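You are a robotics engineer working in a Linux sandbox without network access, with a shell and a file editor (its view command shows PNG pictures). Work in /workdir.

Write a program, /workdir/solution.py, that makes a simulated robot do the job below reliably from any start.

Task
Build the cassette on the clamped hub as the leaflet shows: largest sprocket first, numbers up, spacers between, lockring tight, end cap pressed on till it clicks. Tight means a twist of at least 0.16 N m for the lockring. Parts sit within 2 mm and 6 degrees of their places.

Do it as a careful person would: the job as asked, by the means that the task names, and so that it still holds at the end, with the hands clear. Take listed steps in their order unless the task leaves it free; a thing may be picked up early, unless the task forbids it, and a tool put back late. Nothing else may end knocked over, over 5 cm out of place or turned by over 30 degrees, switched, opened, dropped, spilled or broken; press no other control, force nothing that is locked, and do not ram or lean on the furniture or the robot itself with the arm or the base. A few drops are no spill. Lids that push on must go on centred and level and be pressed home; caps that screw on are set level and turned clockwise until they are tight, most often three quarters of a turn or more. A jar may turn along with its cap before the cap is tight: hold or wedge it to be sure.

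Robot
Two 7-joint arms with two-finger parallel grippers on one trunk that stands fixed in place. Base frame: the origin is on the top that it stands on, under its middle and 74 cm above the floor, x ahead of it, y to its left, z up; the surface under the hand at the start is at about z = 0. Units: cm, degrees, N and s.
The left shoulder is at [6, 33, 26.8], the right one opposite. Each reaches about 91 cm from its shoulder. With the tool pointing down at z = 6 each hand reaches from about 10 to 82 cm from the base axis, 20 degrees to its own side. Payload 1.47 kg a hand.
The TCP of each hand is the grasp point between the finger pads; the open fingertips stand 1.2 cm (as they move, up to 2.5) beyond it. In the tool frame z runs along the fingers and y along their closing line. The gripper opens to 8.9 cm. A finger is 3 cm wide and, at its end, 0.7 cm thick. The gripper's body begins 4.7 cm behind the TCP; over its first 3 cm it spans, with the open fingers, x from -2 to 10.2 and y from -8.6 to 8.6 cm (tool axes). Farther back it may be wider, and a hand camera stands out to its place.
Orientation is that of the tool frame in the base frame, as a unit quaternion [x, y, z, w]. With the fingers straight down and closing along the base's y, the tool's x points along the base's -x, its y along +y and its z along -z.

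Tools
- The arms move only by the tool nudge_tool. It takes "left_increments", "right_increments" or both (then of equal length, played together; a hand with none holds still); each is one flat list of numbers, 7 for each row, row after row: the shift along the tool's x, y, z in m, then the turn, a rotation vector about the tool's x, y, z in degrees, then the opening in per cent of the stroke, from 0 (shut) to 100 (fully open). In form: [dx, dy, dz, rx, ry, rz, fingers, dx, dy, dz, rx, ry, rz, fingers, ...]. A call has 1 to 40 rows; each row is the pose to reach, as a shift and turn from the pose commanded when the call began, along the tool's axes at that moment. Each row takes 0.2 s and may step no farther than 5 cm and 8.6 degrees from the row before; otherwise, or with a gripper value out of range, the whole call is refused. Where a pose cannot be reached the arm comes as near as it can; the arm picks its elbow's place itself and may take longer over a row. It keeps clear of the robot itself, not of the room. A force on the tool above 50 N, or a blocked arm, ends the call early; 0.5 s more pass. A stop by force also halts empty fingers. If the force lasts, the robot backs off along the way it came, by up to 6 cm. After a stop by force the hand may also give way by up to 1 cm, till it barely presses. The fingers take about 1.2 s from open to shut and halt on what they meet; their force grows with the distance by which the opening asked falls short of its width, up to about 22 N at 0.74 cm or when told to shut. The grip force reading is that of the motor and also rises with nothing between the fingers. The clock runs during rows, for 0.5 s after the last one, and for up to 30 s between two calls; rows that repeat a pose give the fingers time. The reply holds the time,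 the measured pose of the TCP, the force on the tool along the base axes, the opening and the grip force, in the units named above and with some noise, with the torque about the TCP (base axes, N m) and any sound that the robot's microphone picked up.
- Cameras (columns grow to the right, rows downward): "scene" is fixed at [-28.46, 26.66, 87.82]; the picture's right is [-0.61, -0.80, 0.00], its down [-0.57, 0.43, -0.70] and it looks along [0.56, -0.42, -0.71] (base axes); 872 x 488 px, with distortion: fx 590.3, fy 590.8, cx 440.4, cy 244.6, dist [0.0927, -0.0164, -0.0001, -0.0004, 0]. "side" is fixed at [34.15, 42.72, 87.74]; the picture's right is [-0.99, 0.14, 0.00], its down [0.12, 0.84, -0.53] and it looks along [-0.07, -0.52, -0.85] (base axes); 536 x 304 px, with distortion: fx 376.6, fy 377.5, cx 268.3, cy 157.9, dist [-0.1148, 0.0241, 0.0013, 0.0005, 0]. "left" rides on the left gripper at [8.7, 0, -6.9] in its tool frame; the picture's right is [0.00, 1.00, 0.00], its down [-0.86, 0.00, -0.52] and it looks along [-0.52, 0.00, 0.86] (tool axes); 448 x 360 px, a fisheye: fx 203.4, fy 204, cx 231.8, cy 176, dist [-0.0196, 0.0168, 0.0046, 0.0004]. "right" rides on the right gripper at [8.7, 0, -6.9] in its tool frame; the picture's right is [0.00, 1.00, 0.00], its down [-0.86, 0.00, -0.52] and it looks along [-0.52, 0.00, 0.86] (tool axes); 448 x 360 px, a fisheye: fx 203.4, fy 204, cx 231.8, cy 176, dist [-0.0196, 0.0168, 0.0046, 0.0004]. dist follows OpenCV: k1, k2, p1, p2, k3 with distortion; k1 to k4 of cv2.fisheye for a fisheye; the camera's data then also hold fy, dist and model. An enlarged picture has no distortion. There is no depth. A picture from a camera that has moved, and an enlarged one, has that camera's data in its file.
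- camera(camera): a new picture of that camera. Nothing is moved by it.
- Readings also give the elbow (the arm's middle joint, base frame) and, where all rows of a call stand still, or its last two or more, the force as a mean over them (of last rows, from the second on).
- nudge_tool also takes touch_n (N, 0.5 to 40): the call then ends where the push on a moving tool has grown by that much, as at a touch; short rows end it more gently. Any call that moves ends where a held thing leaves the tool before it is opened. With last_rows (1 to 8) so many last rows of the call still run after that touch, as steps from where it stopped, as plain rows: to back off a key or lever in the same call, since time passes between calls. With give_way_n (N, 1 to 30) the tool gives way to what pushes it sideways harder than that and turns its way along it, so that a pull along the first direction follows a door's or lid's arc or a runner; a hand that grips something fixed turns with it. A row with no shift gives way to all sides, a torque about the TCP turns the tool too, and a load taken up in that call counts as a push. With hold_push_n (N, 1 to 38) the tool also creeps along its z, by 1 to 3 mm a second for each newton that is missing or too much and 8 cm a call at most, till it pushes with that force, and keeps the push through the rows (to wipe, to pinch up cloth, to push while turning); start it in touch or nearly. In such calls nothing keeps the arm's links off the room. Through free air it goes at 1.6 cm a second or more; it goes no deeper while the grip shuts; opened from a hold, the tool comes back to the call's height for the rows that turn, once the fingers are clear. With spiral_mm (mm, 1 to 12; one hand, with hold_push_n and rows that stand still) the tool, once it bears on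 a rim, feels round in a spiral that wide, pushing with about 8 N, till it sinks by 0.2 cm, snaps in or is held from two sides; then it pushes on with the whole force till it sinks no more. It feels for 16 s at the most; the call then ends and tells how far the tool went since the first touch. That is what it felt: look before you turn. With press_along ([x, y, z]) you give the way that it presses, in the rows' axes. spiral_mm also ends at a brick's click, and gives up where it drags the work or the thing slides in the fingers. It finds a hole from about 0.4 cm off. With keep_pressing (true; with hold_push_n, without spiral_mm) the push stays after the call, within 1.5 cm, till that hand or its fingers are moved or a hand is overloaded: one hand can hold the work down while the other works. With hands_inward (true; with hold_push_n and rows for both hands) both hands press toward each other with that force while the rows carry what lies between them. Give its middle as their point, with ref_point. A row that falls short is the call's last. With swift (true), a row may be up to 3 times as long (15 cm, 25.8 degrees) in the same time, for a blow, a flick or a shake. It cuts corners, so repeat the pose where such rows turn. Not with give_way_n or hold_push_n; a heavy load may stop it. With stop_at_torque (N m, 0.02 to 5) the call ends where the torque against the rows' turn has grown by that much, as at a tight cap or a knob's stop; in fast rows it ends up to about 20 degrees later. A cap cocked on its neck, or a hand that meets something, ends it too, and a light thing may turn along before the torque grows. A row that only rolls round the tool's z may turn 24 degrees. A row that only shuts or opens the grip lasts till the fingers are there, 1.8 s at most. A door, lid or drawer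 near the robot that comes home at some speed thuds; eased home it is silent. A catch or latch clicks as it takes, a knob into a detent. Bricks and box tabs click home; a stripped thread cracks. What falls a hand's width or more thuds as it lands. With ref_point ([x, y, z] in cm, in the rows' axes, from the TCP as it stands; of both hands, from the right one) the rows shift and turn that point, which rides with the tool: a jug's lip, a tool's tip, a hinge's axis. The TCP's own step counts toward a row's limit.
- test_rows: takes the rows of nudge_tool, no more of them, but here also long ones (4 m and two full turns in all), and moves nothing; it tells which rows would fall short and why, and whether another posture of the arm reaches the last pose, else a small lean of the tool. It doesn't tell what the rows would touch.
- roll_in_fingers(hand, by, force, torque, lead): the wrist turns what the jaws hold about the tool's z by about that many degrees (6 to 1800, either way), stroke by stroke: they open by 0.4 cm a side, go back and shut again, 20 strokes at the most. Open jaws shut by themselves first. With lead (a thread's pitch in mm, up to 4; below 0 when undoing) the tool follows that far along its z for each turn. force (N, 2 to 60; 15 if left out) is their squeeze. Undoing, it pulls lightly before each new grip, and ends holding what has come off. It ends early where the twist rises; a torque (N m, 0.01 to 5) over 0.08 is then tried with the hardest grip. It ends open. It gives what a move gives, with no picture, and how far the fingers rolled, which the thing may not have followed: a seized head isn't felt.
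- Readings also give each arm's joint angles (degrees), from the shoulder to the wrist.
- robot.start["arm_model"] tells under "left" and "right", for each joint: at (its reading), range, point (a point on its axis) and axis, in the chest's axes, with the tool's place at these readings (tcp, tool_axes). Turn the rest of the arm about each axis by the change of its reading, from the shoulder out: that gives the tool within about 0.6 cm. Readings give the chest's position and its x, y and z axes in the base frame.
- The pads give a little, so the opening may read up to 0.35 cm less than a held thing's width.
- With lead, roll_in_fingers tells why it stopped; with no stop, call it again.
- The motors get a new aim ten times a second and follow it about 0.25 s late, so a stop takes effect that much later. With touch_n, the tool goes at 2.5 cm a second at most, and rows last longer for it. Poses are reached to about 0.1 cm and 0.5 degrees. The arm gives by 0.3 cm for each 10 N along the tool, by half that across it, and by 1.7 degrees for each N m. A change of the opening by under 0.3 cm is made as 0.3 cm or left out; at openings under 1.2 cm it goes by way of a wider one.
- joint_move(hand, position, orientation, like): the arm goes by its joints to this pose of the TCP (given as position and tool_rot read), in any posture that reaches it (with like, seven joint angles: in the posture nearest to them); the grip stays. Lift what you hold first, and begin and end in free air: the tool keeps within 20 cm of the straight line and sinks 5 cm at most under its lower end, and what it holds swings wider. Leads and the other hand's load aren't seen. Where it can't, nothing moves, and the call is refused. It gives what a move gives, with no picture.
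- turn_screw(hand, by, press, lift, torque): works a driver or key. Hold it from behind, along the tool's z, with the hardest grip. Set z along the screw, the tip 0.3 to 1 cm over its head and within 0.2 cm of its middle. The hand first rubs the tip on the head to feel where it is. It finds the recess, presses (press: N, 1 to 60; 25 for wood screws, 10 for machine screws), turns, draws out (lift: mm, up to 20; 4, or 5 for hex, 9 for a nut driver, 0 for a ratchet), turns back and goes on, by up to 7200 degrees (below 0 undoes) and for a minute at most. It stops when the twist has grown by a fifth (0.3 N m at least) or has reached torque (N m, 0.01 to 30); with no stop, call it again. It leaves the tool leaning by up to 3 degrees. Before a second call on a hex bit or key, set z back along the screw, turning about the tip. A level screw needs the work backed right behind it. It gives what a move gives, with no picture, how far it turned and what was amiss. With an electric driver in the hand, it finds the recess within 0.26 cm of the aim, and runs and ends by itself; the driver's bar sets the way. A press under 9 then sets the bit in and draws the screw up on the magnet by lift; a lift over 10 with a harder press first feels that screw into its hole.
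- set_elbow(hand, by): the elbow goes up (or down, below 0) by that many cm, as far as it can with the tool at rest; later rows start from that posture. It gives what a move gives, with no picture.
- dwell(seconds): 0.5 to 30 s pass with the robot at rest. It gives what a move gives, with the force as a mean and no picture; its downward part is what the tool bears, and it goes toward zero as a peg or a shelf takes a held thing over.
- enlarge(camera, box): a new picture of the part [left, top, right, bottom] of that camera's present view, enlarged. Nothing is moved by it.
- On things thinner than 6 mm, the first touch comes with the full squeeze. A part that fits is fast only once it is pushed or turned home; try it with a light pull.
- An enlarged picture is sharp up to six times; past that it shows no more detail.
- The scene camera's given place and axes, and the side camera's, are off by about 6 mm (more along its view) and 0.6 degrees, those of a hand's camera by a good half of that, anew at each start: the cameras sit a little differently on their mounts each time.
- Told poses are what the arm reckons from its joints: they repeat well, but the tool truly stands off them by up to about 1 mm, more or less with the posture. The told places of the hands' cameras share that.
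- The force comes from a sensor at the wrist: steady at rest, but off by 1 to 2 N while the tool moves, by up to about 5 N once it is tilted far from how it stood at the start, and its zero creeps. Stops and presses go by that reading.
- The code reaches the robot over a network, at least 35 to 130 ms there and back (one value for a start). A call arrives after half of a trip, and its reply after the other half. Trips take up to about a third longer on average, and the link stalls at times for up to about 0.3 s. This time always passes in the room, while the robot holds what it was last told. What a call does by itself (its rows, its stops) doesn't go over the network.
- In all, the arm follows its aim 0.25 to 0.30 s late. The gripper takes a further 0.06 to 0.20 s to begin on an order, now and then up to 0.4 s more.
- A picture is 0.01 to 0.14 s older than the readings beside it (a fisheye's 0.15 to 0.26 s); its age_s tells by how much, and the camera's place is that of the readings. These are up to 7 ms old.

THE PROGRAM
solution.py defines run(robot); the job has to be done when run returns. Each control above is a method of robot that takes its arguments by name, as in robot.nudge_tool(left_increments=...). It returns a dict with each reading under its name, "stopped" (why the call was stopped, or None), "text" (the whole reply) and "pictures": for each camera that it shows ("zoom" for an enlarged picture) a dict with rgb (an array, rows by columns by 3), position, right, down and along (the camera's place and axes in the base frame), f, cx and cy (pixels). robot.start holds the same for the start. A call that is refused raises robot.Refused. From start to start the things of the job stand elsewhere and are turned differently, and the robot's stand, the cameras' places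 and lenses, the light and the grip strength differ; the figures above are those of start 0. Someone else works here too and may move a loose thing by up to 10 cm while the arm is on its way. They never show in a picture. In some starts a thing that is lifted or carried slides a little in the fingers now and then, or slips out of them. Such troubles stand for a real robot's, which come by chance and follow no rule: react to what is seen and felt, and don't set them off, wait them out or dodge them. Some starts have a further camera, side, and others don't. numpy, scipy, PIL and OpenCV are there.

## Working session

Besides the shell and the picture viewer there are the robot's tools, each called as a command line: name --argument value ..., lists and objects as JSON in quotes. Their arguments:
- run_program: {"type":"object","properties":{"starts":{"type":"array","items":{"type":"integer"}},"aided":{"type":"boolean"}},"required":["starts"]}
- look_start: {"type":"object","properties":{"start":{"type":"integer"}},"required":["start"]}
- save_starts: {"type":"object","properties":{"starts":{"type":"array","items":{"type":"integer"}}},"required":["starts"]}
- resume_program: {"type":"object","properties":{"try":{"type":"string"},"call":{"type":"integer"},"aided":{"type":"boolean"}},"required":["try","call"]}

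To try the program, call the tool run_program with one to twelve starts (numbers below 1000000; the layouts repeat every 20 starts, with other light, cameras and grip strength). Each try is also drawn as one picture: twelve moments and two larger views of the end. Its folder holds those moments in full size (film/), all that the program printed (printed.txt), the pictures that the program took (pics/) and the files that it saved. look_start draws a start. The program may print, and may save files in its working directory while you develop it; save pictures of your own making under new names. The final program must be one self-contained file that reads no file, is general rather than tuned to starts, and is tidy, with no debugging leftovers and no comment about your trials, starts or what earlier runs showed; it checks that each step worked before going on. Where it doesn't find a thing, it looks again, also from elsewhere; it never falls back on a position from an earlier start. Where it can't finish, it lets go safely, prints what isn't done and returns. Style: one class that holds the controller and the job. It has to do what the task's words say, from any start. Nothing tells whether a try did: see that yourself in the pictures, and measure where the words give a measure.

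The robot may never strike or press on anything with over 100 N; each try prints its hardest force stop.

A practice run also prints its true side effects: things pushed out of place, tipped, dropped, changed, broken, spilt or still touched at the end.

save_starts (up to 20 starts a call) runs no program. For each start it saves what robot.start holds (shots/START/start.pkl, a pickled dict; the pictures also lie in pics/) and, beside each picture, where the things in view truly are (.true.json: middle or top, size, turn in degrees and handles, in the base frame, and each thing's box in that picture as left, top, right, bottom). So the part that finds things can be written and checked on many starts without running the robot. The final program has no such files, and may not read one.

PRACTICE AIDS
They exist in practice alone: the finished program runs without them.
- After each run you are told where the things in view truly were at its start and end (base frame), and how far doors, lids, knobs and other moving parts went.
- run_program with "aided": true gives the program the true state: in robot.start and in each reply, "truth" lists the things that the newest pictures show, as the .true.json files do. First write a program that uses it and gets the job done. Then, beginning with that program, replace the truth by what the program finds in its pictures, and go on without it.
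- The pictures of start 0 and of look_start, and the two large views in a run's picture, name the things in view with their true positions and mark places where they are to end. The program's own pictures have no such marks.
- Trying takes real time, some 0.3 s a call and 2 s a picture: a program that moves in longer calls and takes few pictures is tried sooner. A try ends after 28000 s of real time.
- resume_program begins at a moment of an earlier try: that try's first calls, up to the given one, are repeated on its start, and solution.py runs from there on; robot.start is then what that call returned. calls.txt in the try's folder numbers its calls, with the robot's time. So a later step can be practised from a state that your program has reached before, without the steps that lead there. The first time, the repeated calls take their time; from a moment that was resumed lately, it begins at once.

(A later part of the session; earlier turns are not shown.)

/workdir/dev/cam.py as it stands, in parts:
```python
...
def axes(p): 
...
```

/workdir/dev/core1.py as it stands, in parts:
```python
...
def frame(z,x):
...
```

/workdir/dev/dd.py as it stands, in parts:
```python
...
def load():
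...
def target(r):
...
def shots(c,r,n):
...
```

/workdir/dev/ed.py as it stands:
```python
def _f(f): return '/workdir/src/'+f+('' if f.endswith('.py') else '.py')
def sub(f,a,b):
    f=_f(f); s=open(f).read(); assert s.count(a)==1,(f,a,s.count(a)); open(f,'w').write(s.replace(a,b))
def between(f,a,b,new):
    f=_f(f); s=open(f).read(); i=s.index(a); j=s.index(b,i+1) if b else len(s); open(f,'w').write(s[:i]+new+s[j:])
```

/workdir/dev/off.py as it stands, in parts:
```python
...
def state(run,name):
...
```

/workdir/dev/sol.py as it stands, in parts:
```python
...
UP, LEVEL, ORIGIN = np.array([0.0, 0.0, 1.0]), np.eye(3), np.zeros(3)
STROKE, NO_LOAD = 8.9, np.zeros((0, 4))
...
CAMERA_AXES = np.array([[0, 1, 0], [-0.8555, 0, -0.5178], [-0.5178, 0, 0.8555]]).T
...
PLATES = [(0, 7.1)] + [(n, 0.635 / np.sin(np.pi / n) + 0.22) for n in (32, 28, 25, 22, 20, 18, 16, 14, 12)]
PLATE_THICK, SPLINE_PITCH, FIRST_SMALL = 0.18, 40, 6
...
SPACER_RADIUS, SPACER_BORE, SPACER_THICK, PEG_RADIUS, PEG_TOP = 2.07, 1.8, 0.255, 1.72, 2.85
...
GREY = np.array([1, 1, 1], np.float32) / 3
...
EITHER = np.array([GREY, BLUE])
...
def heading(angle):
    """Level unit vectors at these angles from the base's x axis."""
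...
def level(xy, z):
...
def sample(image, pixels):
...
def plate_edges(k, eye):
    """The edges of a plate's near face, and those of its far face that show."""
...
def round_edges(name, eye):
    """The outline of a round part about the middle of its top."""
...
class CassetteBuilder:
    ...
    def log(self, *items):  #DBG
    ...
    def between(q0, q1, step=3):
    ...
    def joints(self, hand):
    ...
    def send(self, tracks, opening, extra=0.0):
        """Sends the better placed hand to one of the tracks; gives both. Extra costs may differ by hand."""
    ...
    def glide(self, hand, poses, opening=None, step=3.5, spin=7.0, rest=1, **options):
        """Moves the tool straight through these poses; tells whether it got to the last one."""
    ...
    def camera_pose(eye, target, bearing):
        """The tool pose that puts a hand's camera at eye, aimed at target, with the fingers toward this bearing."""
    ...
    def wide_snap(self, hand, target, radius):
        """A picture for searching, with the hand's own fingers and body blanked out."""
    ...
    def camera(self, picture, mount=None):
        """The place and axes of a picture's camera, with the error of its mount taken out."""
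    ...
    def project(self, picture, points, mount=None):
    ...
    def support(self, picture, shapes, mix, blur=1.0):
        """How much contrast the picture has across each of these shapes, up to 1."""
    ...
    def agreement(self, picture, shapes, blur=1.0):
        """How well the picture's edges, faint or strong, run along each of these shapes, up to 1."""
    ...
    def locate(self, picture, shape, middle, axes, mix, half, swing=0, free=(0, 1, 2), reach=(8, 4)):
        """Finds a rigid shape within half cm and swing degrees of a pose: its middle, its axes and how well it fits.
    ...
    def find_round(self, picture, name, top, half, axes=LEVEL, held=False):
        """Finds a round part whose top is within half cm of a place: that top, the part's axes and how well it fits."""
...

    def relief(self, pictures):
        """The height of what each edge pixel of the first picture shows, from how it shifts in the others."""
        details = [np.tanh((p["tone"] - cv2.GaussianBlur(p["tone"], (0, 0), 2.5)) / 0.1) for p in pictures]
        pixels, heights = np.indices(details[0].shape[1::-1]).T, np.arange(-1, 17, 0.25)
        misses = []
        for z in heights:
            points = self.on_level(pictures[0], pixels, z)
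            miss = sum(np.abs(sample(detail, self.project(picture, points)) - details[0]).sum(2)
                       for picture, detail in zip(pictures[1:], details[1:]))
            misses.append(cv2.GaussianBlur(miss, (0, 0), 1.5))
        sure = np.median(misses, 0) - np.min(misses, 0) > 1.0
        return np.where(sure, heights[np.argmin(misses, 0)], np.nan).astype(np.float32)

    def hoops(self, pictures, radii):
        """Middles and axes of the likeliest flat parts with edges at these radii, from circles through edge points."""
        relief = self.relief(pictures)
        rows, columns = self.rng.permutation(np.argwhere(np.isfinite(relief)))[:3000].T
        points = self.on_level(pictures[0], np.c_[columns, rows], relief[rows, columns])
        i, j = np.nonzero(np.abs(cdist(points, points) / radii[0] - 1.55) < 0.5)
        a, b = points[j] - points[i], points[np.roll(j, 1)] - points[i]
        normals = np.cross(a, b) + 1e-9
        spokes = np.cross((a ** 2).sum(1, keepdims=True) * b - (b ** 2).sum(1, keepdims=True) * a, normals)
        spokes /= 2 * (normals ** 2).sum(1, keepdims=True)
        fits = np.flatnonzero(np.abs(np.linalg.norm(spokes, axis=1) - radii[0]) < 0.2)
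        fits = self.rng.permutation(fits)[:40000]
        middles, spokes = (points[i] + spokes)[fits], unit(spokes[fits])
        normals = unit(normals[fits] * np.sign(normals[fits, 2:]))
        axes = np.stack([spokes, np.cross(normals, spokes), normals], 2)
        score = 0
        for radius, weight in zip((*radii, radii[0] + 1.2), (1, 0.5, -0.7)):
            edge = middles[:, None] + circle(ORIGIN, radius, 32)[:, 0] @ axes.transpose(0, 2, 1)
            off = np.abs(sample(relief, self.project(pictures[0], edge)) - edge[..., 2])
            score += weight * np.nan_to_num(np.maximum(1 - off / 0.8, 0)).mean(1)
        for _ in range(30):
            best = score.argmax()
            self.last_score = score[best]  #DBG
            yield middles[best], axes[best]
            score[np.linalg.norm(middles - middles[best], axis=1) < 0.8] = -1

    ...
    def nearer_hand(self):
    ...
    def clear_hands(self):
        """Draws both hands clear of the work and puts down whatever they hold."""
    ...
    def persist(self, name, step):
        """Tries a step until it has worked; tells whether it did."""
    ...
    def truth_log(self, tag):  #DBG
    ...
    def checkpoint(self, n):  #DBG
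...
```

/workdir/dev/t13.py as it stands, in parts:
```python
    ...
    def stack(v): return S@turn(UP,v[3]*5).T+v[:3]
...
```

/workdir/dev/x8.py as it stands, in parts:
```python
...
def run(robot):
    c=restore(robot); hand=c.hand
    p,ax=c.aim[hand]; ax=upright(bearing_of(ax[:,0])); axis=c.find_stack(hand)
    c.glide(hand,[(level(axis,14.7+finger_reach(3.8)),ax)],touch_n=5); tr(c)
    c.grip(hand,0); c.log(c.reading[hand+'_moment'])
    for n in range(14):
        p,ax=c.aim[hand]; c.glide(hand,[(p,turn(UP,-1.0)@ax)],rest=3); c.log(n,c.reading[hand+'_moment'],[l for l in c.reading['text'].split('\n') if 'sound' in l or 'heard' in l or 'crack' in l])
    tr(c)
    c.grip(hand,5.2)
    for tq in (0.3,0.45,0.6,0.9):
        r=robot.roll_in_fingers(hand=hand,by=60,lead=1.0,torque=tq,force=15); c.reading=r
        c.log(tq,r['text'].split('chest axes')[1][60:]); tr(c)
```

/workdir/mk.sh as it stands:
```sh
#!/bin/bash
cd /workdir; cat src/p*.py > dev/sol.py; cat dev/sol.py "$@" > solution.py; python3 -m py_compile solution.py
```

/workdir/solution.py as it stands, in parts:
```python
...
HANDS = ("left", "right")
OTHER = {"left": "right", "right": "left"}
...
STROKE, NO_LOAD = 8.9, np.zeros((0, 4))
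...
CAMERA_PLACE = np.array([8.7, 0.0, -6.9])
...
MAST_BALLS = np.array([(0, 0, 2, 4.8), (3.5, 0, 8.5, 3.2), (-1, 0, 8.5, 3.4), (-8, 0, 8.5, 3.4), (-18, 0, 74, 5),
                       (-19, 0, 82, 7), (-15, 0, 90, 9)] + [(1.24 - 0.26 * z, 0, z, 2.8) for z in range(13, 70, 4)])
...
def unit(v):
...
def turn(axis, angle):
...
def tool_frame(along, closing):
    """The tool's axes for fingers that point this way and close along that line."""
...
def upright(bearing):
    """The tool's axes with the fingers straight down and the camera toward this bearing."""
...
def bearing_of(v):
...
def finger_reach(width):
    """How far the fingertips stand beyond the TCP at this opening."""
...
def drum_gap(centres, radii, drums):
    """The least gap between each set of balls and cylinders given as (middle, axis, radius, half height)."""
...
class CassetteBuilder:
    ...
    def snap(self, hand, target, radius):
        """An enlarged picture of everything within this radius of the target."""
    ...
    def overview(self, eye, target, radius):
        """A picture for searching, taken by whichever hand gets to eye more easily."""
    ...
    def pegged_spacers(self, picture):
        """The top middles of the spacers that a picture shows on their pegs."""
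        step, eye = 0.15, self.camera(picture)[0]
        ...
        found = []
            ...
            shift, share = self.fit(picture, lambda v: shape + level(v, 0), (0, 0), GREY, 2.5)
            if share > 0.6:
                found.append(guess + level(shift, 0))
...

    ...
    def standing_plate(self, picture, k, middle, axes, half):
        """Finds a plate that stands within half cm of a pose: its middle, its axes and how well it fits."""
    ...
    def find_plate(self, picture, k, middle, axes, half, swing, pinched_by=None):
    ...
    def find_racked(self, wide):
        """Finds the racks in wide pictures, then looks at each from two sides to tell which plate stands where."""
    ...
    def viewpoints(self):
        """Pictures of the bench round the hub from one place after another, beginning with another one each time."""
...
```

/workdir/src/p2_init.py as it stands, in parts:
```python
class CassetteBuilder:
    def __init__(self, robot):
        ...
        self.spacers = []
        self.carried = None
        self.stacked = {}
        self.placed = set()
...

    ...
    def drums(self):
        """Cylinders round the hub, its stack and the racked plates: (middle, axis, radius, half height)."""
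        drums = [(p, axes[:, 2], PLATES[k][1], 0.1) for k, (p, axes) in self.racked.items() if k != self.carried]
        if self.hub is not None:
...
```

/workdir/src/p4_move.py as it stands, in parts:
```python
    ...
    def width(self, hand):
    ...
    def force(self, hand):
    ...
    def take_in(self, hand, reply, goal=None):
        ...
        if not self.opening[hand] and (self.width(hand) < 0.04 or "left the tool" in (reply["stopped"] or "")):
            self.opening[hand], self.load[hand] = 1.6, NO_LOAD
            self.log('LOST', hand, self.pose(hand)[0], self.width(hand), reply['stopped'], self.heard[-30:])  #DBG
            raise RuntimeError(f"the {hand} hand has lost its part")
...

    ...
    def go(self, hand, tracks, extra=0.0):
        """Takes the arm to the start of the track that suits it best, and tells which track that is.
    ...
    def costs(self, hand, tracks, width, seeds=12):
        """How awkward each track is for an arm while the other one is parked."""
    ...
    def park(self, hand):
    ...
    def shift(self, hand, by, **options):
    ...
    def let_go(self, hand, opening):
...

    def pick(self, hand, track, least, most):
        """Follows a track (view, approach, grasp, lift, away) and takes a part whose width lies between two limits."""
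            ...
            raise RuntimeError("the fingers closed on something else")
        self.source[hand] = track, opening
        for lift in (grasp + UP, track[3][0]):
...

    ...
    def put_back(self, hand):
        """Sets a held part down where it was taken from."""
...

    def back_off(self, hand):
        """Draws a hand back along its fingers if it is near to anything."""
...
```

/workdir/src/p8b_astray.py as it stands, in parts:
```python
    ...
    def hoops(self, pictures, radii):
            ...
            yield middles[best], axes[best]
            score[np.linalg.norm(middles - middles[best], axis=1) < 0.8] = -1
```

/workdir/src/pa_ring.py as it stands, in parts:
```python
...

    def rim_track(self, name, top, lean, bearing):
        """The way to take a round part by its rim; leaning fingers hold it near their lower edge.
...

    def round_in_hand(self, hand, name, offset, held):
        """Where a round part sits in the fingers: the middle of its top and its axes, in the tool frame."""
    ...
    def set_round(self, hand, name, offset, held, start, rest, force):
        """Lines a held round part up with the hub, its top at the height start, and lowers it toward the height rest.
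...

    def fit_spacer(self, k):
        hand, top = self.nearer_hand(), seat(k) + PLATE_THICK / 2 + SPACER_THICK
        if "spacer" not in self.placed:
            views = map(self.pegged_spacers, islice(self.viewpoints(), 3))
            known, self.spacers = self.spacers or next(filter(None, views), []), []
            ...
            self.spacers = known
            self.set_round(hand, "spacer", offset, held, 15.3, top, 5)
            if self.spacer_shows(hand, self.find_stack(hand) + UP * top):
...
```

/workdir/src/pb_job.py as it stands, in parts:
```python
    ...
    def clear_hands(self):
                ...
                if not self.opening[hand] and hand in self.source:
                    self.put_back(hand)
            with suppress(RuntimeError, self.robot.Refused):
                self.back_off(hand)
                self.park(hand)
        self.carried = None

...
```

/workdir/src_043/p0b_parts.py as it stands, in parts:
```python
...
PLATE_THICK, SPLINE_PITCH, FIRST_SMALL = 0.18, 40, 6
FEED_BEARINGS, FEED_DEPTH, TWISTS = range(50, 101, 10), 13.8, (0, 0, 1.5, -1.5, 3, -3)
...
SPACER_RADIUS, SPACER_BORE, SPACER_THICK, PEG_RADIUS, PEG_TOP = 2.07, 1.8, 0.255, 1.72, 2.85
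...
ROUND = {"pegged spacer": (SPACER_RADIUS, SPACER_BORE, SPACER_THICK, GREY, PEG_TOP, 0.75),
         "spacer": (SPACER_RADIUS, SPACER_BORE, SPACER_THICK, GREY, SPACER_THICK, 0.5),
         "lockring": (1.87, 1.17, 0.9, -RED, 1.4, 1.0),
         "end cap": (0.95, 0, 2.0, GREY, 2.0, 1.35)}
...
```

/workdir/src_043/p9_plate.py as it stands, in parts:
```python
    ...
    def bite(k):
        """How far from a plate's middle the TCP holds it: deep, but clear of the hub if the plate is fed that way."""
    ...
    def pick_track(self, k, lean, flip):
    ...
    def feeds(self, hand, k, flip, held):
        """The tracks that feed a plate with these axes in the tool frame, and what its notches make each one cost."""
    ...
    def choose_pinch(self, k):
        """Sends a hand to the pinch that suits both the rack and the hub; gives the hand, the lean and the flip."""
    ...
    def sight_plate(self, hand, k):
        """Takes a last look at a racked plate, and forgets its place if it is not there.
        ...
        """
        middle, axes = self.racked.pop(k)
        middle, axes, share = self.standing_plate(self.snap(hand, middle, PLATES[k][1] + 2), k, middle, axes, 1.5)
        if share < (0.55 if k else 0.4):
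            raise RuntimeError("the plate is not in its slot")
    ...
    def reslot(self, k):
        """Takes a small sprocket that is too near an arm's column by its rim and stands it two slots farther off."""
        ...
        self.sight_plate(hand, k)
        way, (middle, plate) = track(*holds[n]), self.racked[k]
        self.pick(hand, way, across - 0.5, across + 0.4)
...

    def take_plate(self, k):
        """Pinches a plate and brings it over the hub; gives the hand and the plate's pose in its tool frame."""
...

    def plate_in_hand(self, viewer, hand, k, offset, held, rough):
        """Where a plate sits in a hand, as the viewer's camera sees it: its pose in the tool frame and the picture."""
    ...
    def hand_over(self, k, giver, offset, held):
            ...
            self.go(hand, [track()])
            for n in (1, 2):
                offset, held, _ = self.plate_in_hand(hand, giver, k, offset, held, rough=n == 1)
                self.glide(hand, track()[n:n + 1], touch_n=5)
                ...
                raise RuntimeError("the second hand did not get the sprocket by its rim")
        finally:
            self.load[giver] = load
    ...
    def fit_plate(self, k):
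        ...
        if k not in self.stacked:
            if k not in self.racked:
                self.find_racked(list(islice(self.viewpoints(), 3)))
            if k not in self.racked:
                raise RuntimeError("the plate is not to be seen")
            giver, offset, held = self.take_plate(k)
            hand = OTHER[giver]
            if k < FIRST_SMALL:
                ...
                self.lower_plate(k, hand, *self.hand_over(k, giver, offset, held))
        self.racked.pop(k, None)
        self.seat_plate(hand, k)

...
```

View /workdir/v/a.png

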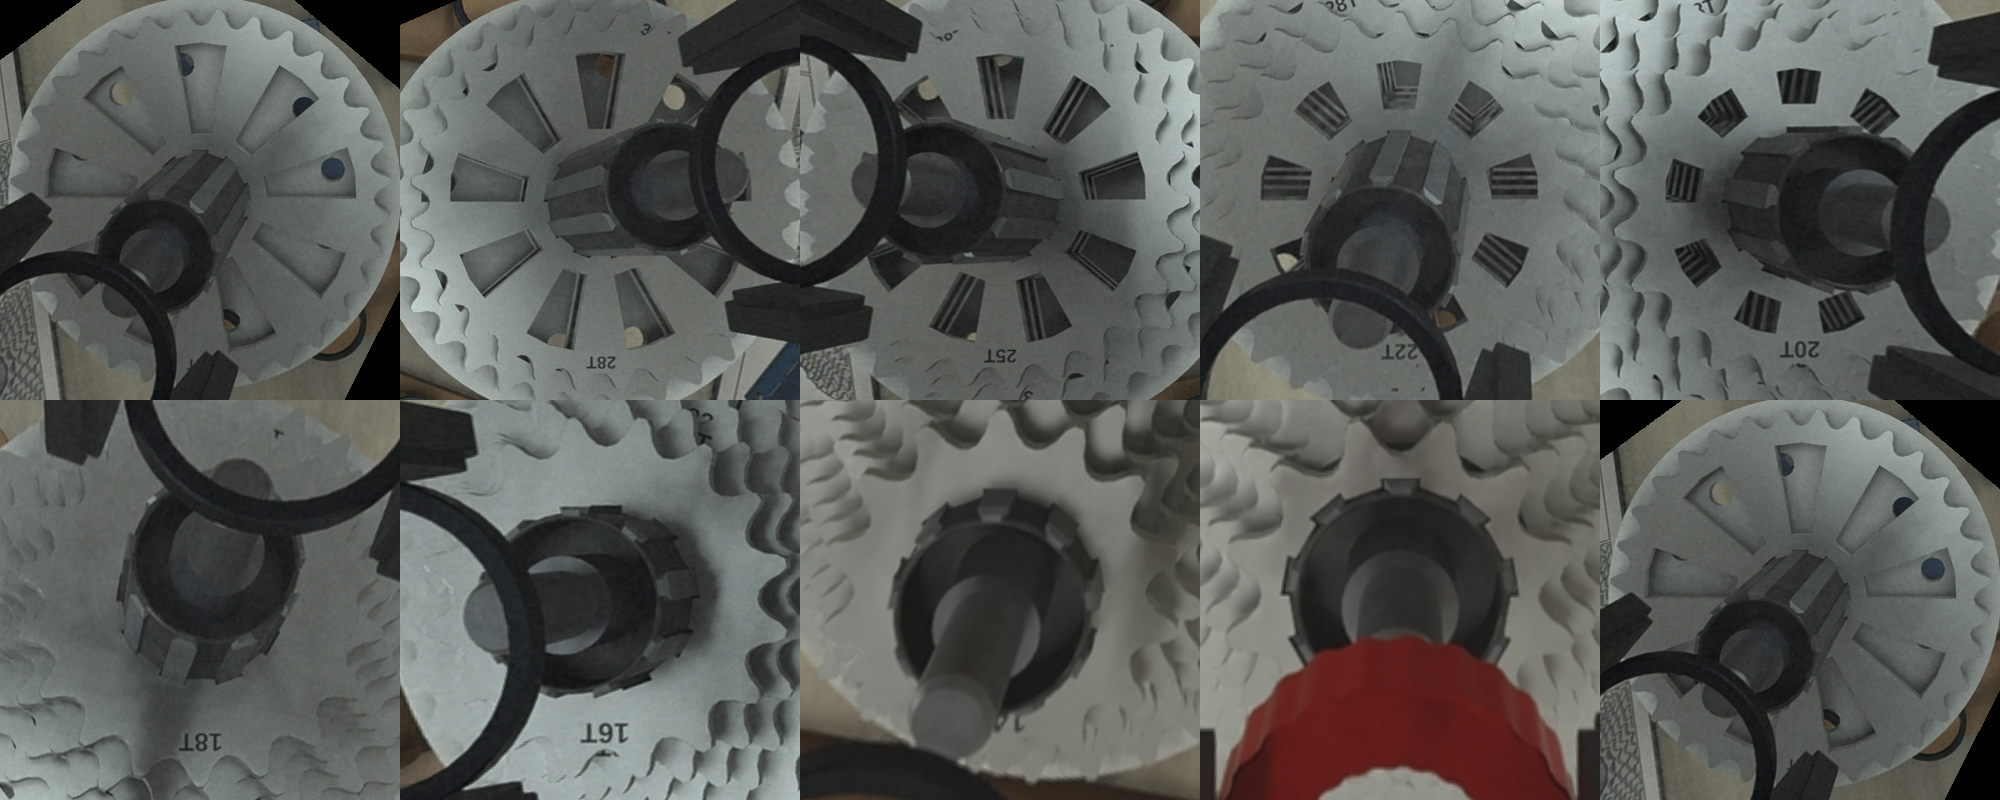

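```bash
cd /workdir; cat >> src/p8b_astray.py <<'E'

    def number_shows(self, picture, k, middle, axes):
        """Whether a sprocket's near face bears its number: a dark patch near the rim, at the end of a spoke."""
        radius = max(PLATES[k][1] - 0.92, 1.93)
        angles = np.arange(20, 360, SPLINE_PITCH)[:, None] + np.degrees(np.linspace(-0.8, 0.8, 36) / radius)
        band = np.multiply.outer(radius + np.linspace(-0.1, 0.1, 7), heading(angles))
        tones = sample(picture["tone"], self.project(picture, middle + (band + UP * PLATE_THICK / 2) @ axes.T)) @ GREY
        before, left, right, after = np.moveaxis(tones.mean(0).reshape(-1, 4, 9).mean(2), 1, 0)
        dark = np.nan_to_num(np.minimum(before, after) - np.maximum(left, right))
        self.log('number', k, dark)  #DBG
        self.dark = dark  #DBG
        return dark.max() > 0.07
E
cat > dev/t59.py <<'E'
from dd import *
R=load(); FF={**pickle.load(open('/tmp/f0.pkl','rb')),**pickle.load(open('/tmp/f1.pkl','rb'))}
for i,r in enumerate(R):
    if r['tag'] in ('spacer',0): continue
    c=state(r['run'],'left20'); c.log=lambda *a:0; k=r['tag']; t=target(r); res=[]
    for n in range(3):
        m,a,sh,ag,d=max(FF[i,n],key=lambda f:f[3])
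        if ag<.33: res.append('    -    '); continue
        P=shots(c,r,n); c.number_shows(P[0],k,m,a); res.append(f'{c.dark.max():.2f} {np.sort(c.dark)[-2]:.2f}')
    print(f"{i:2} {k} {t['tilt']:3}",' | '.join(res))
E
python3 dev/t59.py
```

```text
 3 1 177 0.00 0.00 | 0.00 -0.00 | -0.00 -0.01
 7 1  90 -0.01 -0.03 | 0.02 -0.02 |     -    
10 2 134 0.00 -0.00 | -0.00 -0.01 | -0.00 -0.00
11 3 156 -0.00 -0.01 | 0.00 0.00 | 0.01 0.00
15 1  13 0.10 -0.00 | 0.02 -0.00 | 0.05 -0.00
18 1  19 0.10 -0.00 | 0.05 -0.00 | 0.07 -0.00
22 1 136 0.00 0.00 |     -     | 0.01 0.00
26 1 165 0.00 -0.01 | -0.00 -0.00 | -0.00 -0.00
30 1 123 0.01 0.00 |     -     | -0.01 -0.01
33 2  20 0.07 -0.00 | 0.01 0.01 | 0.04 0.01
34 3 156 0.01 0.00 | 0.02 0.01 | -0.00 -0.00
37 2   0 0.23 -0.00 | 0.00 -0.00 | 0.12 -0.01
38 3  24 0.11 -0.01 | 0.10 -0.00 | 0.13 -0.00
41 2 180 0.00 0.00 | -0.01 -0.01 | 0.00 -0.00
42 3  60 0.01 -0.00 | 0.04 -0.00 | 0.04 -0.00
46 1  12 0.10 -0.00 |     -     | 0.05 -0.00
```

```bash
cd /workdir; cp -r src src_044; cd dev; python3 - <<'E'
from ed import *
# --- searching
between('p8b_astray.py','''    def hoops(self''','''        relief = self.relief''','''    def hoops(self, pictures, outer, inner):
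        """Middles and axes of the likeliest flat parts with edges at two radii, from circles through edge points."""
''')
s=open('/workdir/src/p8b_astray.py').read()
s=s.replace('zip((*radii, radii[0] + 1.2), (1, 0.5, -0.7))','((outer, 1), (inner, 0.5), (outer + 1.2, -0.7))').replace('radii[0]','outer').replace('range(30)','range(14)')
s=s.replace("            self.last_score = score[best]  #DBG\n","").replace("        self.dark = dark  #DBG\n","").replace('> 0.07','> 0.045')
s=s.replace('''    def relief(self''','''    def search(self, height):
        """Pictures in threes for depth: first of the place where a part went missing, later of the whole bench."""
        views = [(self.missed, (7, 0)), (self.missed, (-12, 0))]
        if self.attempt > 2 or self.missed is None:
            views = views[:2 * (self.missed is not None)] + [(self.hub + (x, y, 0), (0, 0)) for x in (5, -10) for y in (-20, 0, 20)]
        for place, aside in views:
            eye, target = level(place[:2] + aside, height), level(place, 3)
            poses = [self.camera_pose(eye, target, b) for b in range(0, 360, 20)]
            steps = np.array([ORIGIN, *CAMERA_AXES.T[:2]]) * height / 8
            tracks = [[(p + axes @ step, axes) for step in steps] for p, axes in poses]
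            try:
                hand, n = self.send(tracks, STROKE)
            except RuntimeError:
                continue
            pictures = []
            for pose in tracks[n]:
                self.glide(hand, [pose], rest=2)
                pictures.append(self.wide_snap(hand, target, height / 2))
            yield pictures

    def relief(self''')
s+='''
    def stray_plate(self, k):
        """The middle and axes of a plate that may lie or stand anywhere; None if it is not found."""
        for pictures in self.search(40):
            found = []
            for middle, axes in self.hoops(pictures, PLATES[k][1] - 0.3 * (k > 0), 1.8):
                shape = plate_edges(k, self.eye(pictures[0], middle, axes))
                middle, axes, _ = self.locate(pictures[0], shape, middle, axes, EITHER, 0.5, 180, range(6), (3, 2))
                found.append((middle, axes, np.mean([self.agreement(p, shape @ axes.T + middle) for p in pictures])))
            middle, axes, share = max(found, key=share_of)
            self.log('stray', k, middle, np.degrees(np.arccos(axes[2, 2])), share)  #DBG
            if share > 0.33:
                return middle, axes
        return None

    def stray_spacer(self):
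        """The middle of the top and the axes of a spacer that is off its peg or askew on it; None if none is found."""
        for pictures in self.search(28):
            found = [(ORIGIN, LEVEL, 0)]
            for middle, axes in self.hoops(pictures, SPACER_RADIUS, SPACER_BORE):
                top, axes, _ = self.find_round(pictures[0], "spacer", middle, 0.3, axes, True)
                shapes = [round_edges("spacer", self.eye(p, top, axes)) @ axes.T + top for p in pictures]
                pegged = axes[2, 2] > 0.98 and abs(top[2] - PEG_TOP) < 0.5
                if not pegged and -0.3 < top[2] < 9:
                    found.append((top, axes, np.mean([self.support(*pair, GREY) for pair in zip(pictures, shapes)])))
            top, axes, share = max(found, key=share_of)
            self.log('stray spacer', top, np.degrees(np.arccos(axes[2, 2])), share)  #DBG
            if share > 0.55:
                return top, axes
        return None
'''
open('/workdir/src/p8b_astray.py','w').write(s)
E
cat > t60.py <<'E'
from dd import *
R=load(); part=int(sys.argv[1]); 
for i,r in enumerate(R):
    if r['tag']!='spacer' or i%2!=part: continue
    c=state(r['run'],'left20'); t=target(r); res=[]; S=[np.array(x['centre']) for x in r['truth'] if 'spacer' in x['name']]
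    for n in range(len(r['F'])):
        P=shots(c,r,n); found=[]
        for j,(m,a) in enumerate(c.hoops(P,SPACER_RADIUS,SPACER_BORE)):
            top,ax,sh=c.find_round(P[0],'spacer',m,.3,a,True)
            shapes = [round_edges("spacer", c.eye(p, top, ax)) @ ax.T + top for p in P]
            found.append((j,np.linalg.norm(top-ax[:,2]*.13-t['centre']),np.degrees(np.arccos(ax[2,2])),sh,np.mean([c.support(p,s,GREY) for p,s in zip(P,shapes)]),min(np.linalg.norm(top-s) for s in S),top[2],np.linalg.norm(m-t['centre'])))
        g=[f for f in found if f[1]<.8]; b=[f for f in found if f[5]>=.8 and not (f[2]<11 and abs(f[6]-PEG_TOP)<.5) and f[6]<9]
        G=max(g,key=lambda f:f[4]) if g else None; B=max(b,key=lambda f:f[4]) if b else None
        res.append((f"#{G[0]:2} d{G[1]:.1f} t{G[2]:3.0f} {G[3]:.2f} {G[4]:.2f}" if g else f'none (hoop {min(f[7] for f in found):4.1f})       ')+(f" bad {B[3]:.2f} {B[4]:.2f}" if b else ''))
    print(f"{i:2} z{t['centre'][2]} {t['tilt']:3}",' | '.join(res),flush=True)
E
cd ..; cat src/p*.py > dev/sol.py; export OMP_NUM_THREADS=1 OPENBLAS_NUM_THREADS=1; time (python3 dev/t60.py 0 > /tmp/0.txt & sleep 1; python3 dev/t60.py 1 > /tmp/1.txt; wait); sort -n /tmp/0.txt /tmp/1.txt
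```

```text
 0 z2.4  40 # 6 d0.3 t 40 0.96 0.92 bad 0.43 0.44 | #10 d0.3 t 41 0.89 0.92 bad 0.27 0.19
 1 z2.4  40 none (hoop 21.5)        bad 0.93 0.88 | none (hoop 21.6)        bad 0.94 0.91
 4 z2.5  42 # 3 d0.2 t 43 0.77 0.82 bad 0.42 0.49 | # 2 d0.4 t 42 0.93 0.94 bad 0.45 0.51
 5 z2.5  41 # 0 d0.4 t 41 0.89 0.85 bad 0.33 0.27 | # 4 d0.4 t 40 0.95 0.92 bad 0.31 0.34
 8 z0.1 180 # 0 d0.4 t  8 0.74 0.75 bad 0.10 0.10 | # 1 d0.2 t  1 1.00 0.91 bad 0.33 0.32
 9 z0.1 180 # 2 d0.3 t  2 0.94 0.86 bad 0.17 0.17 | # 0 d0.2 t  3 0.94 0.81 bad 0.31 0.29
12 z0.7  17 # 3 d0.1 t 18 0.97 0.92 bad 0.47 0.28 | # 9 d0.2 t 17 0.94 0.90 bad 0.35 0.28
13 z2.5  41 #12 d0.2 t 42 0.90 0.92 bad 0.59 0.39 | #13 d0.2 t 41 0.97 0.93 bad 0.49 0.30
16 z2.5  41 # 0 d0.3 t 41 0.95 0.79 bad 0.33 0.31 | # 1 d0.3 t 41 0.98 0.91 bad 0.33 0.22
17 z2.5  41 none (hoop 12.1)        bad 0.81 0.67 | none (hoop 12.7)        bad 0.92 0.91
19 z2.3  36 # 8 d0.4 t 36 0.73 0.81 bad 0.33 0.39 | # 0 d0.3 t 35 0.92 0.87 bad 0.62 0.39
20 z0.1   0 # 0 d0.2 t  1 0.95 0.86 bad 0.43 0.23 | # 0 d0.2 t  2 0.98 0.81 bad 0.61 0.36
23 z0.7  16 # 0 d0.3 t 16 1.00 0.89 bad 0.55 0.48 | # 3 d0.3 t 15 0.79 0.93 bad 0.27 0.19
24 z2.3  36 # 1 d0.3 t 36 0.95 0.82 bad 0.36 0.23 | # 5 d0.3 t 35 0.95 0.91 bad 0.30 0.29
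27 z0.9  22 # 2 d0.2 t 22 1.00 0.91 bad 0.43 0.42 | # 0 d0.2 t 22 0.99 0.94 bad 0.41 0.31
28 z2.3  35 # 0 d0.2 t 35 0.99 0.85 bad 0.16 0.13 | # 2 d0.3 t 35 1.00 0.83 bad 0.18 0.14
31 z2.5  41 # 6 d0.4 t 40 0.83 0.65 bad 0.21 0.24 | # 7 d0.3 t 40 0.92 0.92 bad 0.28 0.19
32 z2.5  41 # 2 d0.4 t 41 0.94 0.81 bad 0.26 0.20 | # 3 d0.3 t 41 1.00 0.91 bad 0.43 0.32
35 z2.7   0 none (hoop  0.2)        bad 0.93 0.88 | # 1 d0.4 t 14 0.51 0.45 bad 0.92 0.93
36 z2.7   0 # 0 d0.1 t  5 0.73 0.68 bad 0.26 0.18 | #12 d0.8 t 26 0.38 0.23 bad 0.33 0.40
39 z2.4  39 # 5 d0.3 t 39 1.00 0.83 bad 0.30 0.18 | # 4 d0.5 t 38 0.78 0.88 bad 0.21 0.20
40 z2.5  41 # 3 d0.2 t 41 0.65 0.82 bad 0.46 0.33 | # 6 d0.3 t 40 0.83 0.92 bad 0.30 0.31
43 z0.7 163 # 0 d0.1 t 16 1.00 0.93 bad 0.30 0.36 | # 0 d0.1 t 17 1.00 0.96 bad 0.33 0.46
44 z2.2  31 # 1 d0.2 t 30 1.00 0.82 bad 0.30 0.31 | # 6 d0.2 t 30 0.75 0.87 bad 0.42 0.44
real	1m9.117s
user	2m2.936s
sys	0m9.848s
```

```bash
cd /workdir/dev; python3 - <<'E'
from ed import *
sub('p8b_astray.py','range(14)','range(22)'); sub('p8b_astray.py','axis=1) < 0.8] = -1','axis=1) < 1] = -1'); sub('p8b_astray.py','if share > 0.55:','if share > 0.6:')
sub('p2_init.py','        self.carried = None\n','        self.missed = None\n')
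sub('p2_init.py',' for k, (p, axes) in self.racked.items() if k != self.carried]',' for k, (p, axes) in self.racked.items()]')
sub('pb_job.py','        self.carried = None\n','')
sub('p4_move.py','''            self.opening[hand], self.load[hand] = 1.6, NO_LOAD
''','''            self.opening[hand], self.load[hand], self.missed = 1.6, NO_LOAD, self.pose(hand)[0]
''')
between('p4_move.py','    def pick(self','''        self.source[hand] = track''','''    def close_on(self, hand, grasp, least, most, slack=0.4):
        """Moves in gently to within slack of a pose, and grips a part whose width lies between two limits."""
        opening = self.opening[hand]
        self.glide(hand, [grasp], touch_n=5)
        if np.linalg.norm(self.pose(hand)[0] - grasp[0]) > slack:
            raise RuntimeError("the fingers met something on their way to the part")
        self.grip(hand, 0)
        if not least < self.width(hand) < most:
            self.grip(hand, opening)
            raise RuntimeError("the fingers closed on something else")

    def pick(self, hand, track, *limits):
        """Follows a track (view, approach, grasp, lift, away) and takes a part."""
        self.glide(hand, track[1:2])
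        (grasp, axes), opening, unloaded = track[2], self.opening[hand], self.force(hand)[2]
        self.close_on(hand, track[2], *limits)
''')
sub('p4_move.py','''    def back_off(self''','''    def lay_down(self, hand):
        """Lowers a held part onto the bench in front of the hub, as flat as it can be held there."""
        lean = 50 * (self.width(hand) < 0.5)
        poses = [(self.hub + (-12, y, 21), turn(heading(b), lean) @ upright(b)) for y in (-8, 8) for b in range(0, 360, 30)]
        self.go(hand, [[(p, axes), (p - 10 * UP, axes)] for p, axes in poses])
        self.shift(hand, -20 * UP, touch_n=3)
        self.missed = self.pose(hand)[0]
        self.let_go(hand, min(STROKE, self.width(hand) + 1.5))
        self.shift(hand, -9 * self.aim[hand][1][:, 2])

    def back_off(self''')
sub('pb_job.py','''                    self.put_back(hand)
''','''                    self.put_back(hand)
            with suppress(RuntimeError, self.robot.Refused):
                if not self.opening[hand]:
                    self.lay_down(hand)
''')
# --- plates
sub('p9_plate.py','''        middle, axes = self.racked.pop(k)
        middle, axes, share = self.standing_plate(self.snap(hand, middle, PLATES[k][1] + 2), k, middle, axes, 1.5)
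''','''        self.missed, axes = self.racked.pop(k)
        picture = self.snap(hand, self.missed, PLATES[k][1] + 2)
        middle, axes, share = self.standing_plate(picture, k, self.missed, axes, 1.5)
''')
sub('p9_plate.py','way, (middle, plate) = track(*holds[n]), self.racked[k]','way, (middle, plate) = track(*holds[n]), self.racked.pop(k)')
between('p9_plate.py','    def take_plate(self','    def plate_in_hand','''    def carry(self, hand, k, offset, held):
        """Notes the room that a held plate takes up."""
        rim = heading(np.arange(0, 360, 30)) @ held.T * (PLATES[k][1] - 1) + offset
        self.load[hand] = np.c_[rim, np.full(len(rim), 1.3)]

    def take_plate(self, k):
        """Pinches a racked plate; gives the hand and the plate's pose in its tool frame."""
        try:
            hand, lean, flip = self.choose_pinch(k)
        except RuntimeError:
            if k < FIRST_SMALL or self.racked[k][0][0] > self.hub[0] - 3:
                raise
            self.reslot(k)
            hand, lean, flip = self.choose_pinch(k)
        self.sight_plate(hand, k)
        track = self.pick_track(k, lean, flip)
        offset, held = UP * self.bite(k), track[2][1].T @ self.racked.pop(k)[1]
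        self.pick(hand, track, 0.04, 0.5)
        self.carry(hand, k, offset, held)
        return hand, offset, held

    @staticmethod
    def edge_track(k, middle, plate, angle, side, lean):
        """The way to take a lying plate between its bore and its rim, with the lower corners of leaning fingers."""
        out, face, radius = plate @ heading(angle), plate[:, 2], PLATES[k][1]
        depth, bore = 0.25 if face[2] > 0.995 else 0.55, 1.65 if k else 2.0
        square = tool_frame(-face, side * out)
        axes = turn(side * out, lean) @ square
        corner = middle + out * (radius + bore) / 2 - square[:, 0] * (depth - 0.1) / np.tan(np.radians(2 * lean))
        grasp = corner - face * depth + axes @ (1.5, 0, -finger_reach(radius - bore))
        way = (-9 * axes[:, 2], -2.5 * axes[:, 2], ORIGIN, 2.5 * UP, 7 * UP + 2 * face)
        return [(grasp + p, axes) for p in way]

    def offers(self, hand, k, side, lean):
        """The poses in which a hand that has a plate by its edge holds it level over the hub for the other hand."""
        angles = np.multiply(FEED_BEARINGS, 1 if hand == "left" else -1) + 30 * (1 if hand == "left" else -1)
        return [self.edge_track(k, level(self.hub, 23), LEVEL, angle, side, lean)[2:3] for angle in angles]

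    def take_lying(self, k, middle, plate):
        """Takes a plate that lies or leans somewhere by its edge and holds it level over the hub.

        Gives the hand and the plate's pose in its tool frame, with the plate's z on the side of its number.
        """
        teeth, radius = PLATES[k]
        picture = self.overview(middle + 26 * unit(plate[:, 2] + UP), middle, radius + 1.5)
        middle, plate, _ = self.locate(picture, plate_edges(k, self.eye(picture, middle, plate)), middle, plate, EITHER,
                                       0.4, 180, range(6), (4, 2))
        face_up = not teeth or self.number_shows(picture, k, middle, plate)
        angles = 90 + np.arange(0.5, teeth or 24, 1 + (teeth > 20)) * 360 / (teeth or 24)
        grips = [(side, lean) for side in (1, -1) for lean in ((15,) if plate[2, 2] > 0.995 else (25, 40))]
        holds = [(angle, *grip) for angle in angles for grip in grips]
        tracks = [self.edge_track(k, middle, plate, *hold) for hold in holds]
        fingers = np.array([p + np.array([(0, y, z) for y in (-1, 1) for z in (-1, 1)]) * (0, radius / 2, 1) @ axes.T
                            for p, axes in (track[2] for track in tracks)])
        cramped = 60 * np.maximum(1 - drum_gap(fingers, 1.5, self.drums()), 0)
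        steep = np.array([100 * (1 + track[2][1][2, 2]) for track in tracks])
        extra = {hand: cramped + steep + np.tile([self.costs(hand, self.offers(hand, k, *grip), radius).min()
                                                   for grip in grips], len(angles)) for hand in HANDS}
        hand, n = self.send(tracks, radius - 0.8, extra)
        self.glide(hand, tracks[n][1:2])
        picture = self.snap(hand, middle, radius + 1)
        middle, plate, share = self.find_plate(picture, k, middle, plate, 0.4, 2)
        self.log('lying', k, hand, holds[n], middle, np.degrees(np.arccos(plate[2, 2])), share, face_up, cramped[n], extra[hand][n])  #DBG
        if share < 0.3:
            raise RuntimeError("the plate is not where it was seen")
        track = self.edge_track(k, middle, plate, *holds[n])
        self.pick(hand, track, radius - 2.5, radius - 1.2, 0.9)
        offset, held = (middle - track[2][0]) @ track[2][1], track[2][1].T @ plate
        self.carry(hand, k, offset, held)
        self.go(hand, self.offers(hand, k, *holds[n][1:]))
        offset, held, picture = self.plate_in_hand(hand, hand, k, offset, held, rough=True)
        return hand, offset, held if face_up else held @ turn(heading(40 * (teeth % 2)), 180)

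    def pass_to_pinch(self, k, giver, offset, held):
        """The other hand pinches a plate that is held by its edge; gives that hand and the plate's pose in its frame."""
        hand, (p, axes), opening = OTHER[giver], self.pose(giver), self.width(giver) + 0.8
        middle, plate = p + axes @ offset, axes @ held
        toward = unit(axes @ np.r_[0, -offset[1], 0])
        toward = unit(toward - plate[:, 2] * (toward @ plate[:, 2]))
        tools = [tool_frame(turn(plate[:, 2], swing) @ toward, flip * plate[:, 2])
                 for swing in range(-45, 46, 15) for flip in (1, -1)]
        tracks = [[(middle - tool[:, 2] * (PLATES[k][1] + away), tool) for away in (7, 4.5)] for tool in tools]
        self.grip(hand, 1.9)
        tool = tools[self.go(hand, tracks)]
        self.close_on(hand, (middle - tool[:, 2] * self.bite(k), tool), 0.04, 0.5)
        self.let_go(giver, opening)
        self.shift(giver, -7 * axes[:, 2])
        self.carry(hand, k, UP * self.bite(k), tool.T @ plate)
        self.park(giver)
        return hand, UP * self.bite(k), tool.T @ plate

    def fetch_plate(self, k):
        """Pinches a plate, in its slot or wherever it has got to; gives the hand and the plate's pose in its frame."""
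        if k not in self.racked:
            middle, plate = self.stray_plate(k) or (None, None)
            if plate is not None and plate[2, 2] > 0.13:
                return self.pass_to_pinch(k, *self.take_lying(k, middle, plate))
            self.find_racked(list(islice(self.viewpoints(), 3)))
            if plate is not None:
                self.racked[k] = middle, plate @ turn(heading(40 * (PLATES[k][0] % 2)), 180 * (plate[0, 2] > 0))
        if k not in self.racked:
            raise RuntimeError("the plate is not to be seen")
        return self.take_plate(k)

''')
between('p9_plate.py','''            if k not in self.racked:
                self.find_racked(list(islice(self.viewpoints(), 3)))
            if k not in self.racked:
                raise RuntimeError("the plate is not to be seen")
            giver''','''            hand = OTHER[giver]''','''            giver, offset, held = self.fetch_plate(k)
            self.go(giver, *self.feeds(giver, k, np.sign(held[1, 2]), held))
''')
sub('p9_plate.py','''        self.racked.pop(k, None)
        self.seat_plate''','''        self.seat_plate''')
between('p9_plate.py','''            for n in (1, 2):
                offset, held, _ = self.plate_in_hand(hand, giver''','''        finally:''','''            offset, held, _ = self.plate_in_hand(hand, giver, k, offset, held, rough=True)
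            self.glide(hand, track()[1:2], touch_n=5)
            offset, held, _ = self.plate_in_hand(hand, giver, k, offset, held, rough=False)
            self.close_on(hand, track()[2], across - 0.45, across + 0.45)
''')
# --- rings
between('pa_ring.py','    def rim_track(self','    def round_in_hand','''    def rim_track(self, name, top, part, lean, bearing):
        """The way to take a round part by its rim; leaning fingers hold it near their lower edge.

        The last spacers are held less deep, so that they reach the splines before the fingertips reach the stack.
        """
        face, depth = part[:, 2], ROUND[name][5] - 0.25 * ("spacer" in name and len(self.stacked) > 7)
        closing = unit(np.cross(heading(bearing), face))
        axes = turn(closing, lean) @ tool_frame(-face, closing)
        along, high, aside = axes[:, 2], axes[:, 0] * np.sign(lean), min(1, abs(lean) / 25)
        tips = top + face * ((1.5 - aside) * high @ face - depth) + high * aside
        grasp = tips + along * (min(0, (tips[2] - 1.5 * abs(axes[2, 0]) + 0.2) / -along[2]) - finger_reach(2 * ROUND[name][0]))
        return [(grasp + p, axes) for p in (-along * 8, -along * 4, ORIGIN, UP * 1.5, UP * 1.5 - along * 4)]

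    def take_round(self, name, tops, part=LEVEL):
        """Takes the handiest of some round parts, striking it from the list; gives the hand and its pose in the tool."""
        radius, askew = ROUND[name][0], part[2, 2] < 0.99
        part = part if askew else LEVEL
        bearings = bearing_of(part[:, 2]) + np.array([-15, 0, 15, 165, 180, 195]) if askew else range(0, 360, 20)
        for leans in ([0], [0, 15, -15, 25, -25, 35, -35, 45, -45])[askew:]:
            holds = [(n, lean, b) for n in range(len(tops)) for lean in leans for b in bearings]
            tracks = [self.rim_track(name, tops[n], part, lean, b) for n, lean, b in holds]
            if min(self.costs(hand, tracks, 2 * radius + 1).min() for hand in HANDS) < 150:
                break
        beside = [any(0 < np.linalg.norm(top - tops[n]) < 7 and abs(unit(top - tops[n]) @ track[0][1][:, 1]) > 0.7
                      for top in tops) for (n, _, _), track in zip(holds, tracks)]
        sights = np.array([np.linspace(p + axes @ CAMERA_PLACE, track[2][0], 6) for track in tracks for p, axes in track[1:2]])
        past_mast = (np.linalg.norm(sights[:, :, None] - MAST_BALLS[:, :3], axis=3) - MAST_BALLS[:, 3]).min((1, 2))
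        extra = 4 * np.abs([lean for _, lean, _ in holds]) + 40 * np.array(beside) + 40 * np.maximum(4 - past_mast, 0)
        extra += [600 * (1 + track[0][1][2, 2]) * askew for track in tracks]
        hand, best = self.send(tracks, 2 * radius + (1 if "spacer" in name else 1.6), extra)
        n, lean, bearing = holds[best]
        guess = tops.pop(n)
        self.glide(hand, tracks[best][1:2])
        picture = self.snap(hand, guess, radius + 2)
        for rise in (0, 1, 2, -1.3, -2.6):
            top, _, share = self.find_round(picture, name, guess + rise * UP, 1.3 + 0.3 * abs(rise), part)
            self.log('take', name, hand, lean, bearing, top, top - guess, share)  #DBG
            if share > 0.55 and abs(top[2] - guess[2] - rise) < 0.6 and top[2] > ROUND[name][2] - 0.4:
                break
        else:
            raise RuntimeError(f"the {name} is not where it was seen")
        track = self.rim_track(name, top, part, lean, bearing)
        self.pick(hand, track, 2 * radius - 0.22, 2 * radius + 0.2, 0.6)
        grasp, axes = track[2]
        self.load[hand] = np.array([[*(top - grasp - UP * ROUND[name][2] / 2) @ axes, radius + 0.4]])
        return hand, (top - grasp) @ axes, axes.T @ part

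''')
sub('p0b_parts.py','GREY, SPACER_THICK, 0.5)','GREY, SPACER_THICK, 0.75)')
between('pa_ring.py','''            views = map(self.pegged_spacers''','''            self.set_round(hand, "spacer"''','''            hand, offset, held = self.take_spacer()
''')
sub('pa_ring.py','''    def fit_spacer(self''','''    def take_spacer(self):
        """Takes a spacer from its peg, or one that has been dropped."""
        known, self.spacers = self.spacers, []
        known = known or next(filter(None, map(self.pegged_spacers, islice(self.viewpoints(), 3))), [])
        stray = (not known or self.attempt in (1, 2)) and self.stray_spacer()
        if not known and not stray:
            raise RuntimeError("no spacer is to be seen")
        taken = self.take_round("spacer", [stray[0]], stray[1]) if stray else self.take_round("pegged spacer", known)
        self.spacers = known
        return taken

    def fit_spacer(self''')
E
cd ..; ./mk.sh; cat dev/xh.py; python3 -m pyflakes solution.py 2>&1 | head
```

```text
HUBS={0:(26,-9),1:(31,11),2:(26,1),3:(26,-4),4:(36,16),5:(31,-9),6:(36,16),7:(36,16),8:(26,1),9:(31,11),10:(36,6),11:(36,6),12:(36,-4),13:(26,-4),14:(36,16),15:(31,11),16:(36,-14),17:(31,1),18:(36,16),19:(31,-4)}
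import pickle,os
def save(c,name):
    d={k:v for k,v in c.__dict__.items() if k not in ('robot','reading','log')}
    d['last']={k:v for k,v in c.reading.items() if k not in ('pictures','truth')}; d['first']={**d['last'],'pictures':{h:{**c.robot.start['pictures'][h],'rgb':np.zeros((360,448,0),np.uint8)} for h in HANDS}}
    pickle.dump(d,open(name+'.pkl','wb'))
def truth(c,tag=''):
    r=c.robot.camera(camera='scene')
    T=r.get('truth',[])
    c.log('TRUTH',tag,' '.join(f"{t['centre'][2]}"+(f"(d{np.linalg.norm(np.array(t['centre'][:2])-c.hub[:2]):.1f},t{t['tilt']})" if t['tilt']>1 or np.linalg.norm(np.array(t['centre'][:2])-c.hub[:2])>.17 else '') for t in sorted(T,key=lambda t:t['centre'][2]) if np.linalg.norm(np.array(t['centre'][:2])-c.hub[:2])<5))
    return T
def prep(robot,s):
    c=CassetteBuilder(robot); W={}
    for h,y in (('left',12),('right',-12)):
        c.park(OTHER[h]); eye=np.array([27,y,47.]); c.look(h,eye,level(eye,0)); W[h]=[c.snap(h,level(eye,0),60)]
    c.hub=np.array([*HUBS[s],0.]); c.boxes=c.room(c.hub)
    c.racked={k:(np.array(m),np.array(n)) for k,(m,n) in TRUE[s]['plates'].items()}
    for h in ('right','left'): c.calibrate(h,W[h])
    c.hub=(c.axis['left']+c.axis['right'])/2
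    return c
python3.13: No module named pyflakes
```

```bash
cd /workdir; cat > dev/x45.py <<'E'

class Drop(CassetteBuilder):
    mode=None
    def drop(self,hand):
        p,ax=self.aim[hand]; d=self.dice
        self.glide(hand,[(p+level(d.normal(0,.45,2),0),turn(d.normal(0,2.5,3),1)@ax)])
        self.missed=self.pose(hand)[0]
        self.let_go(hand,self.width(hand)+1.2); self.glide(hand,[self.aim[hand]],rest=5); self.mode=None; raise RuntimeError('dropped')
    def pick(self,hand,track,*a):
        super().pick(hand,track,*a)
        if self.mode=='top': self.drop(hand)
    def hop(self,hand,q):
        if self.mode=='carry' and not self.opening[hand]:
            q0=self.joints(hand); super().hop(hand,q0+(q-q0)*self.dice.uniform(.25,.9)); self.drop(hand)
        return super().hop(hand,q)
    def on_trouble(self):
        T={}
        for cam in ('scene',self.nearer_hand()):
            for t in self.robot.camera(camera=cam).get('truth',[]): T[(t['name'],*t['centre'])]=t
        self.log('ODD',' '.join(f"{t['name'].replace('shiny ','').replace('sprocket','')[:13]}{t['centre']}t{t['tilt']}" for t in T.values() if ('sprocket' in t['name'] or 'guard' in t['name']) and abs(t['tilt']-90)>5 and not (t['tilt']<1 and t['centre'][2]>10) and not ('spacer' in t['name'] and t['tilt']<2 and abs(t['centre'][2]-2.7)<.15)).replace(', ',','))
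def run(robot):
    c=Drop(robot); c.dice=np.random.default_rng(int(abs(robot.start['left_position'][0]*1000+robot.start['right_position'][1]*77)))
    for n,(name,step) in enumerate(c.steps()[:NSTEPS]):
        c.mode=None if n not in DROPS else 'carry' if c.dice.random()<.2 else 'top'
        ok=c.persist(name,step); c.checkpoint(20-n)
        if n in DROPS: c.truth_log('step')
        if not ok: break
    c.clear_hands(); print('END',name,ok)
E
printf '\nNSTEPS=5; DROPS=(1,2,3,4)\n' > dev/xp.py; ./mk.sh dev/x45.py dev/xp.py
```

```text
(no output)
```

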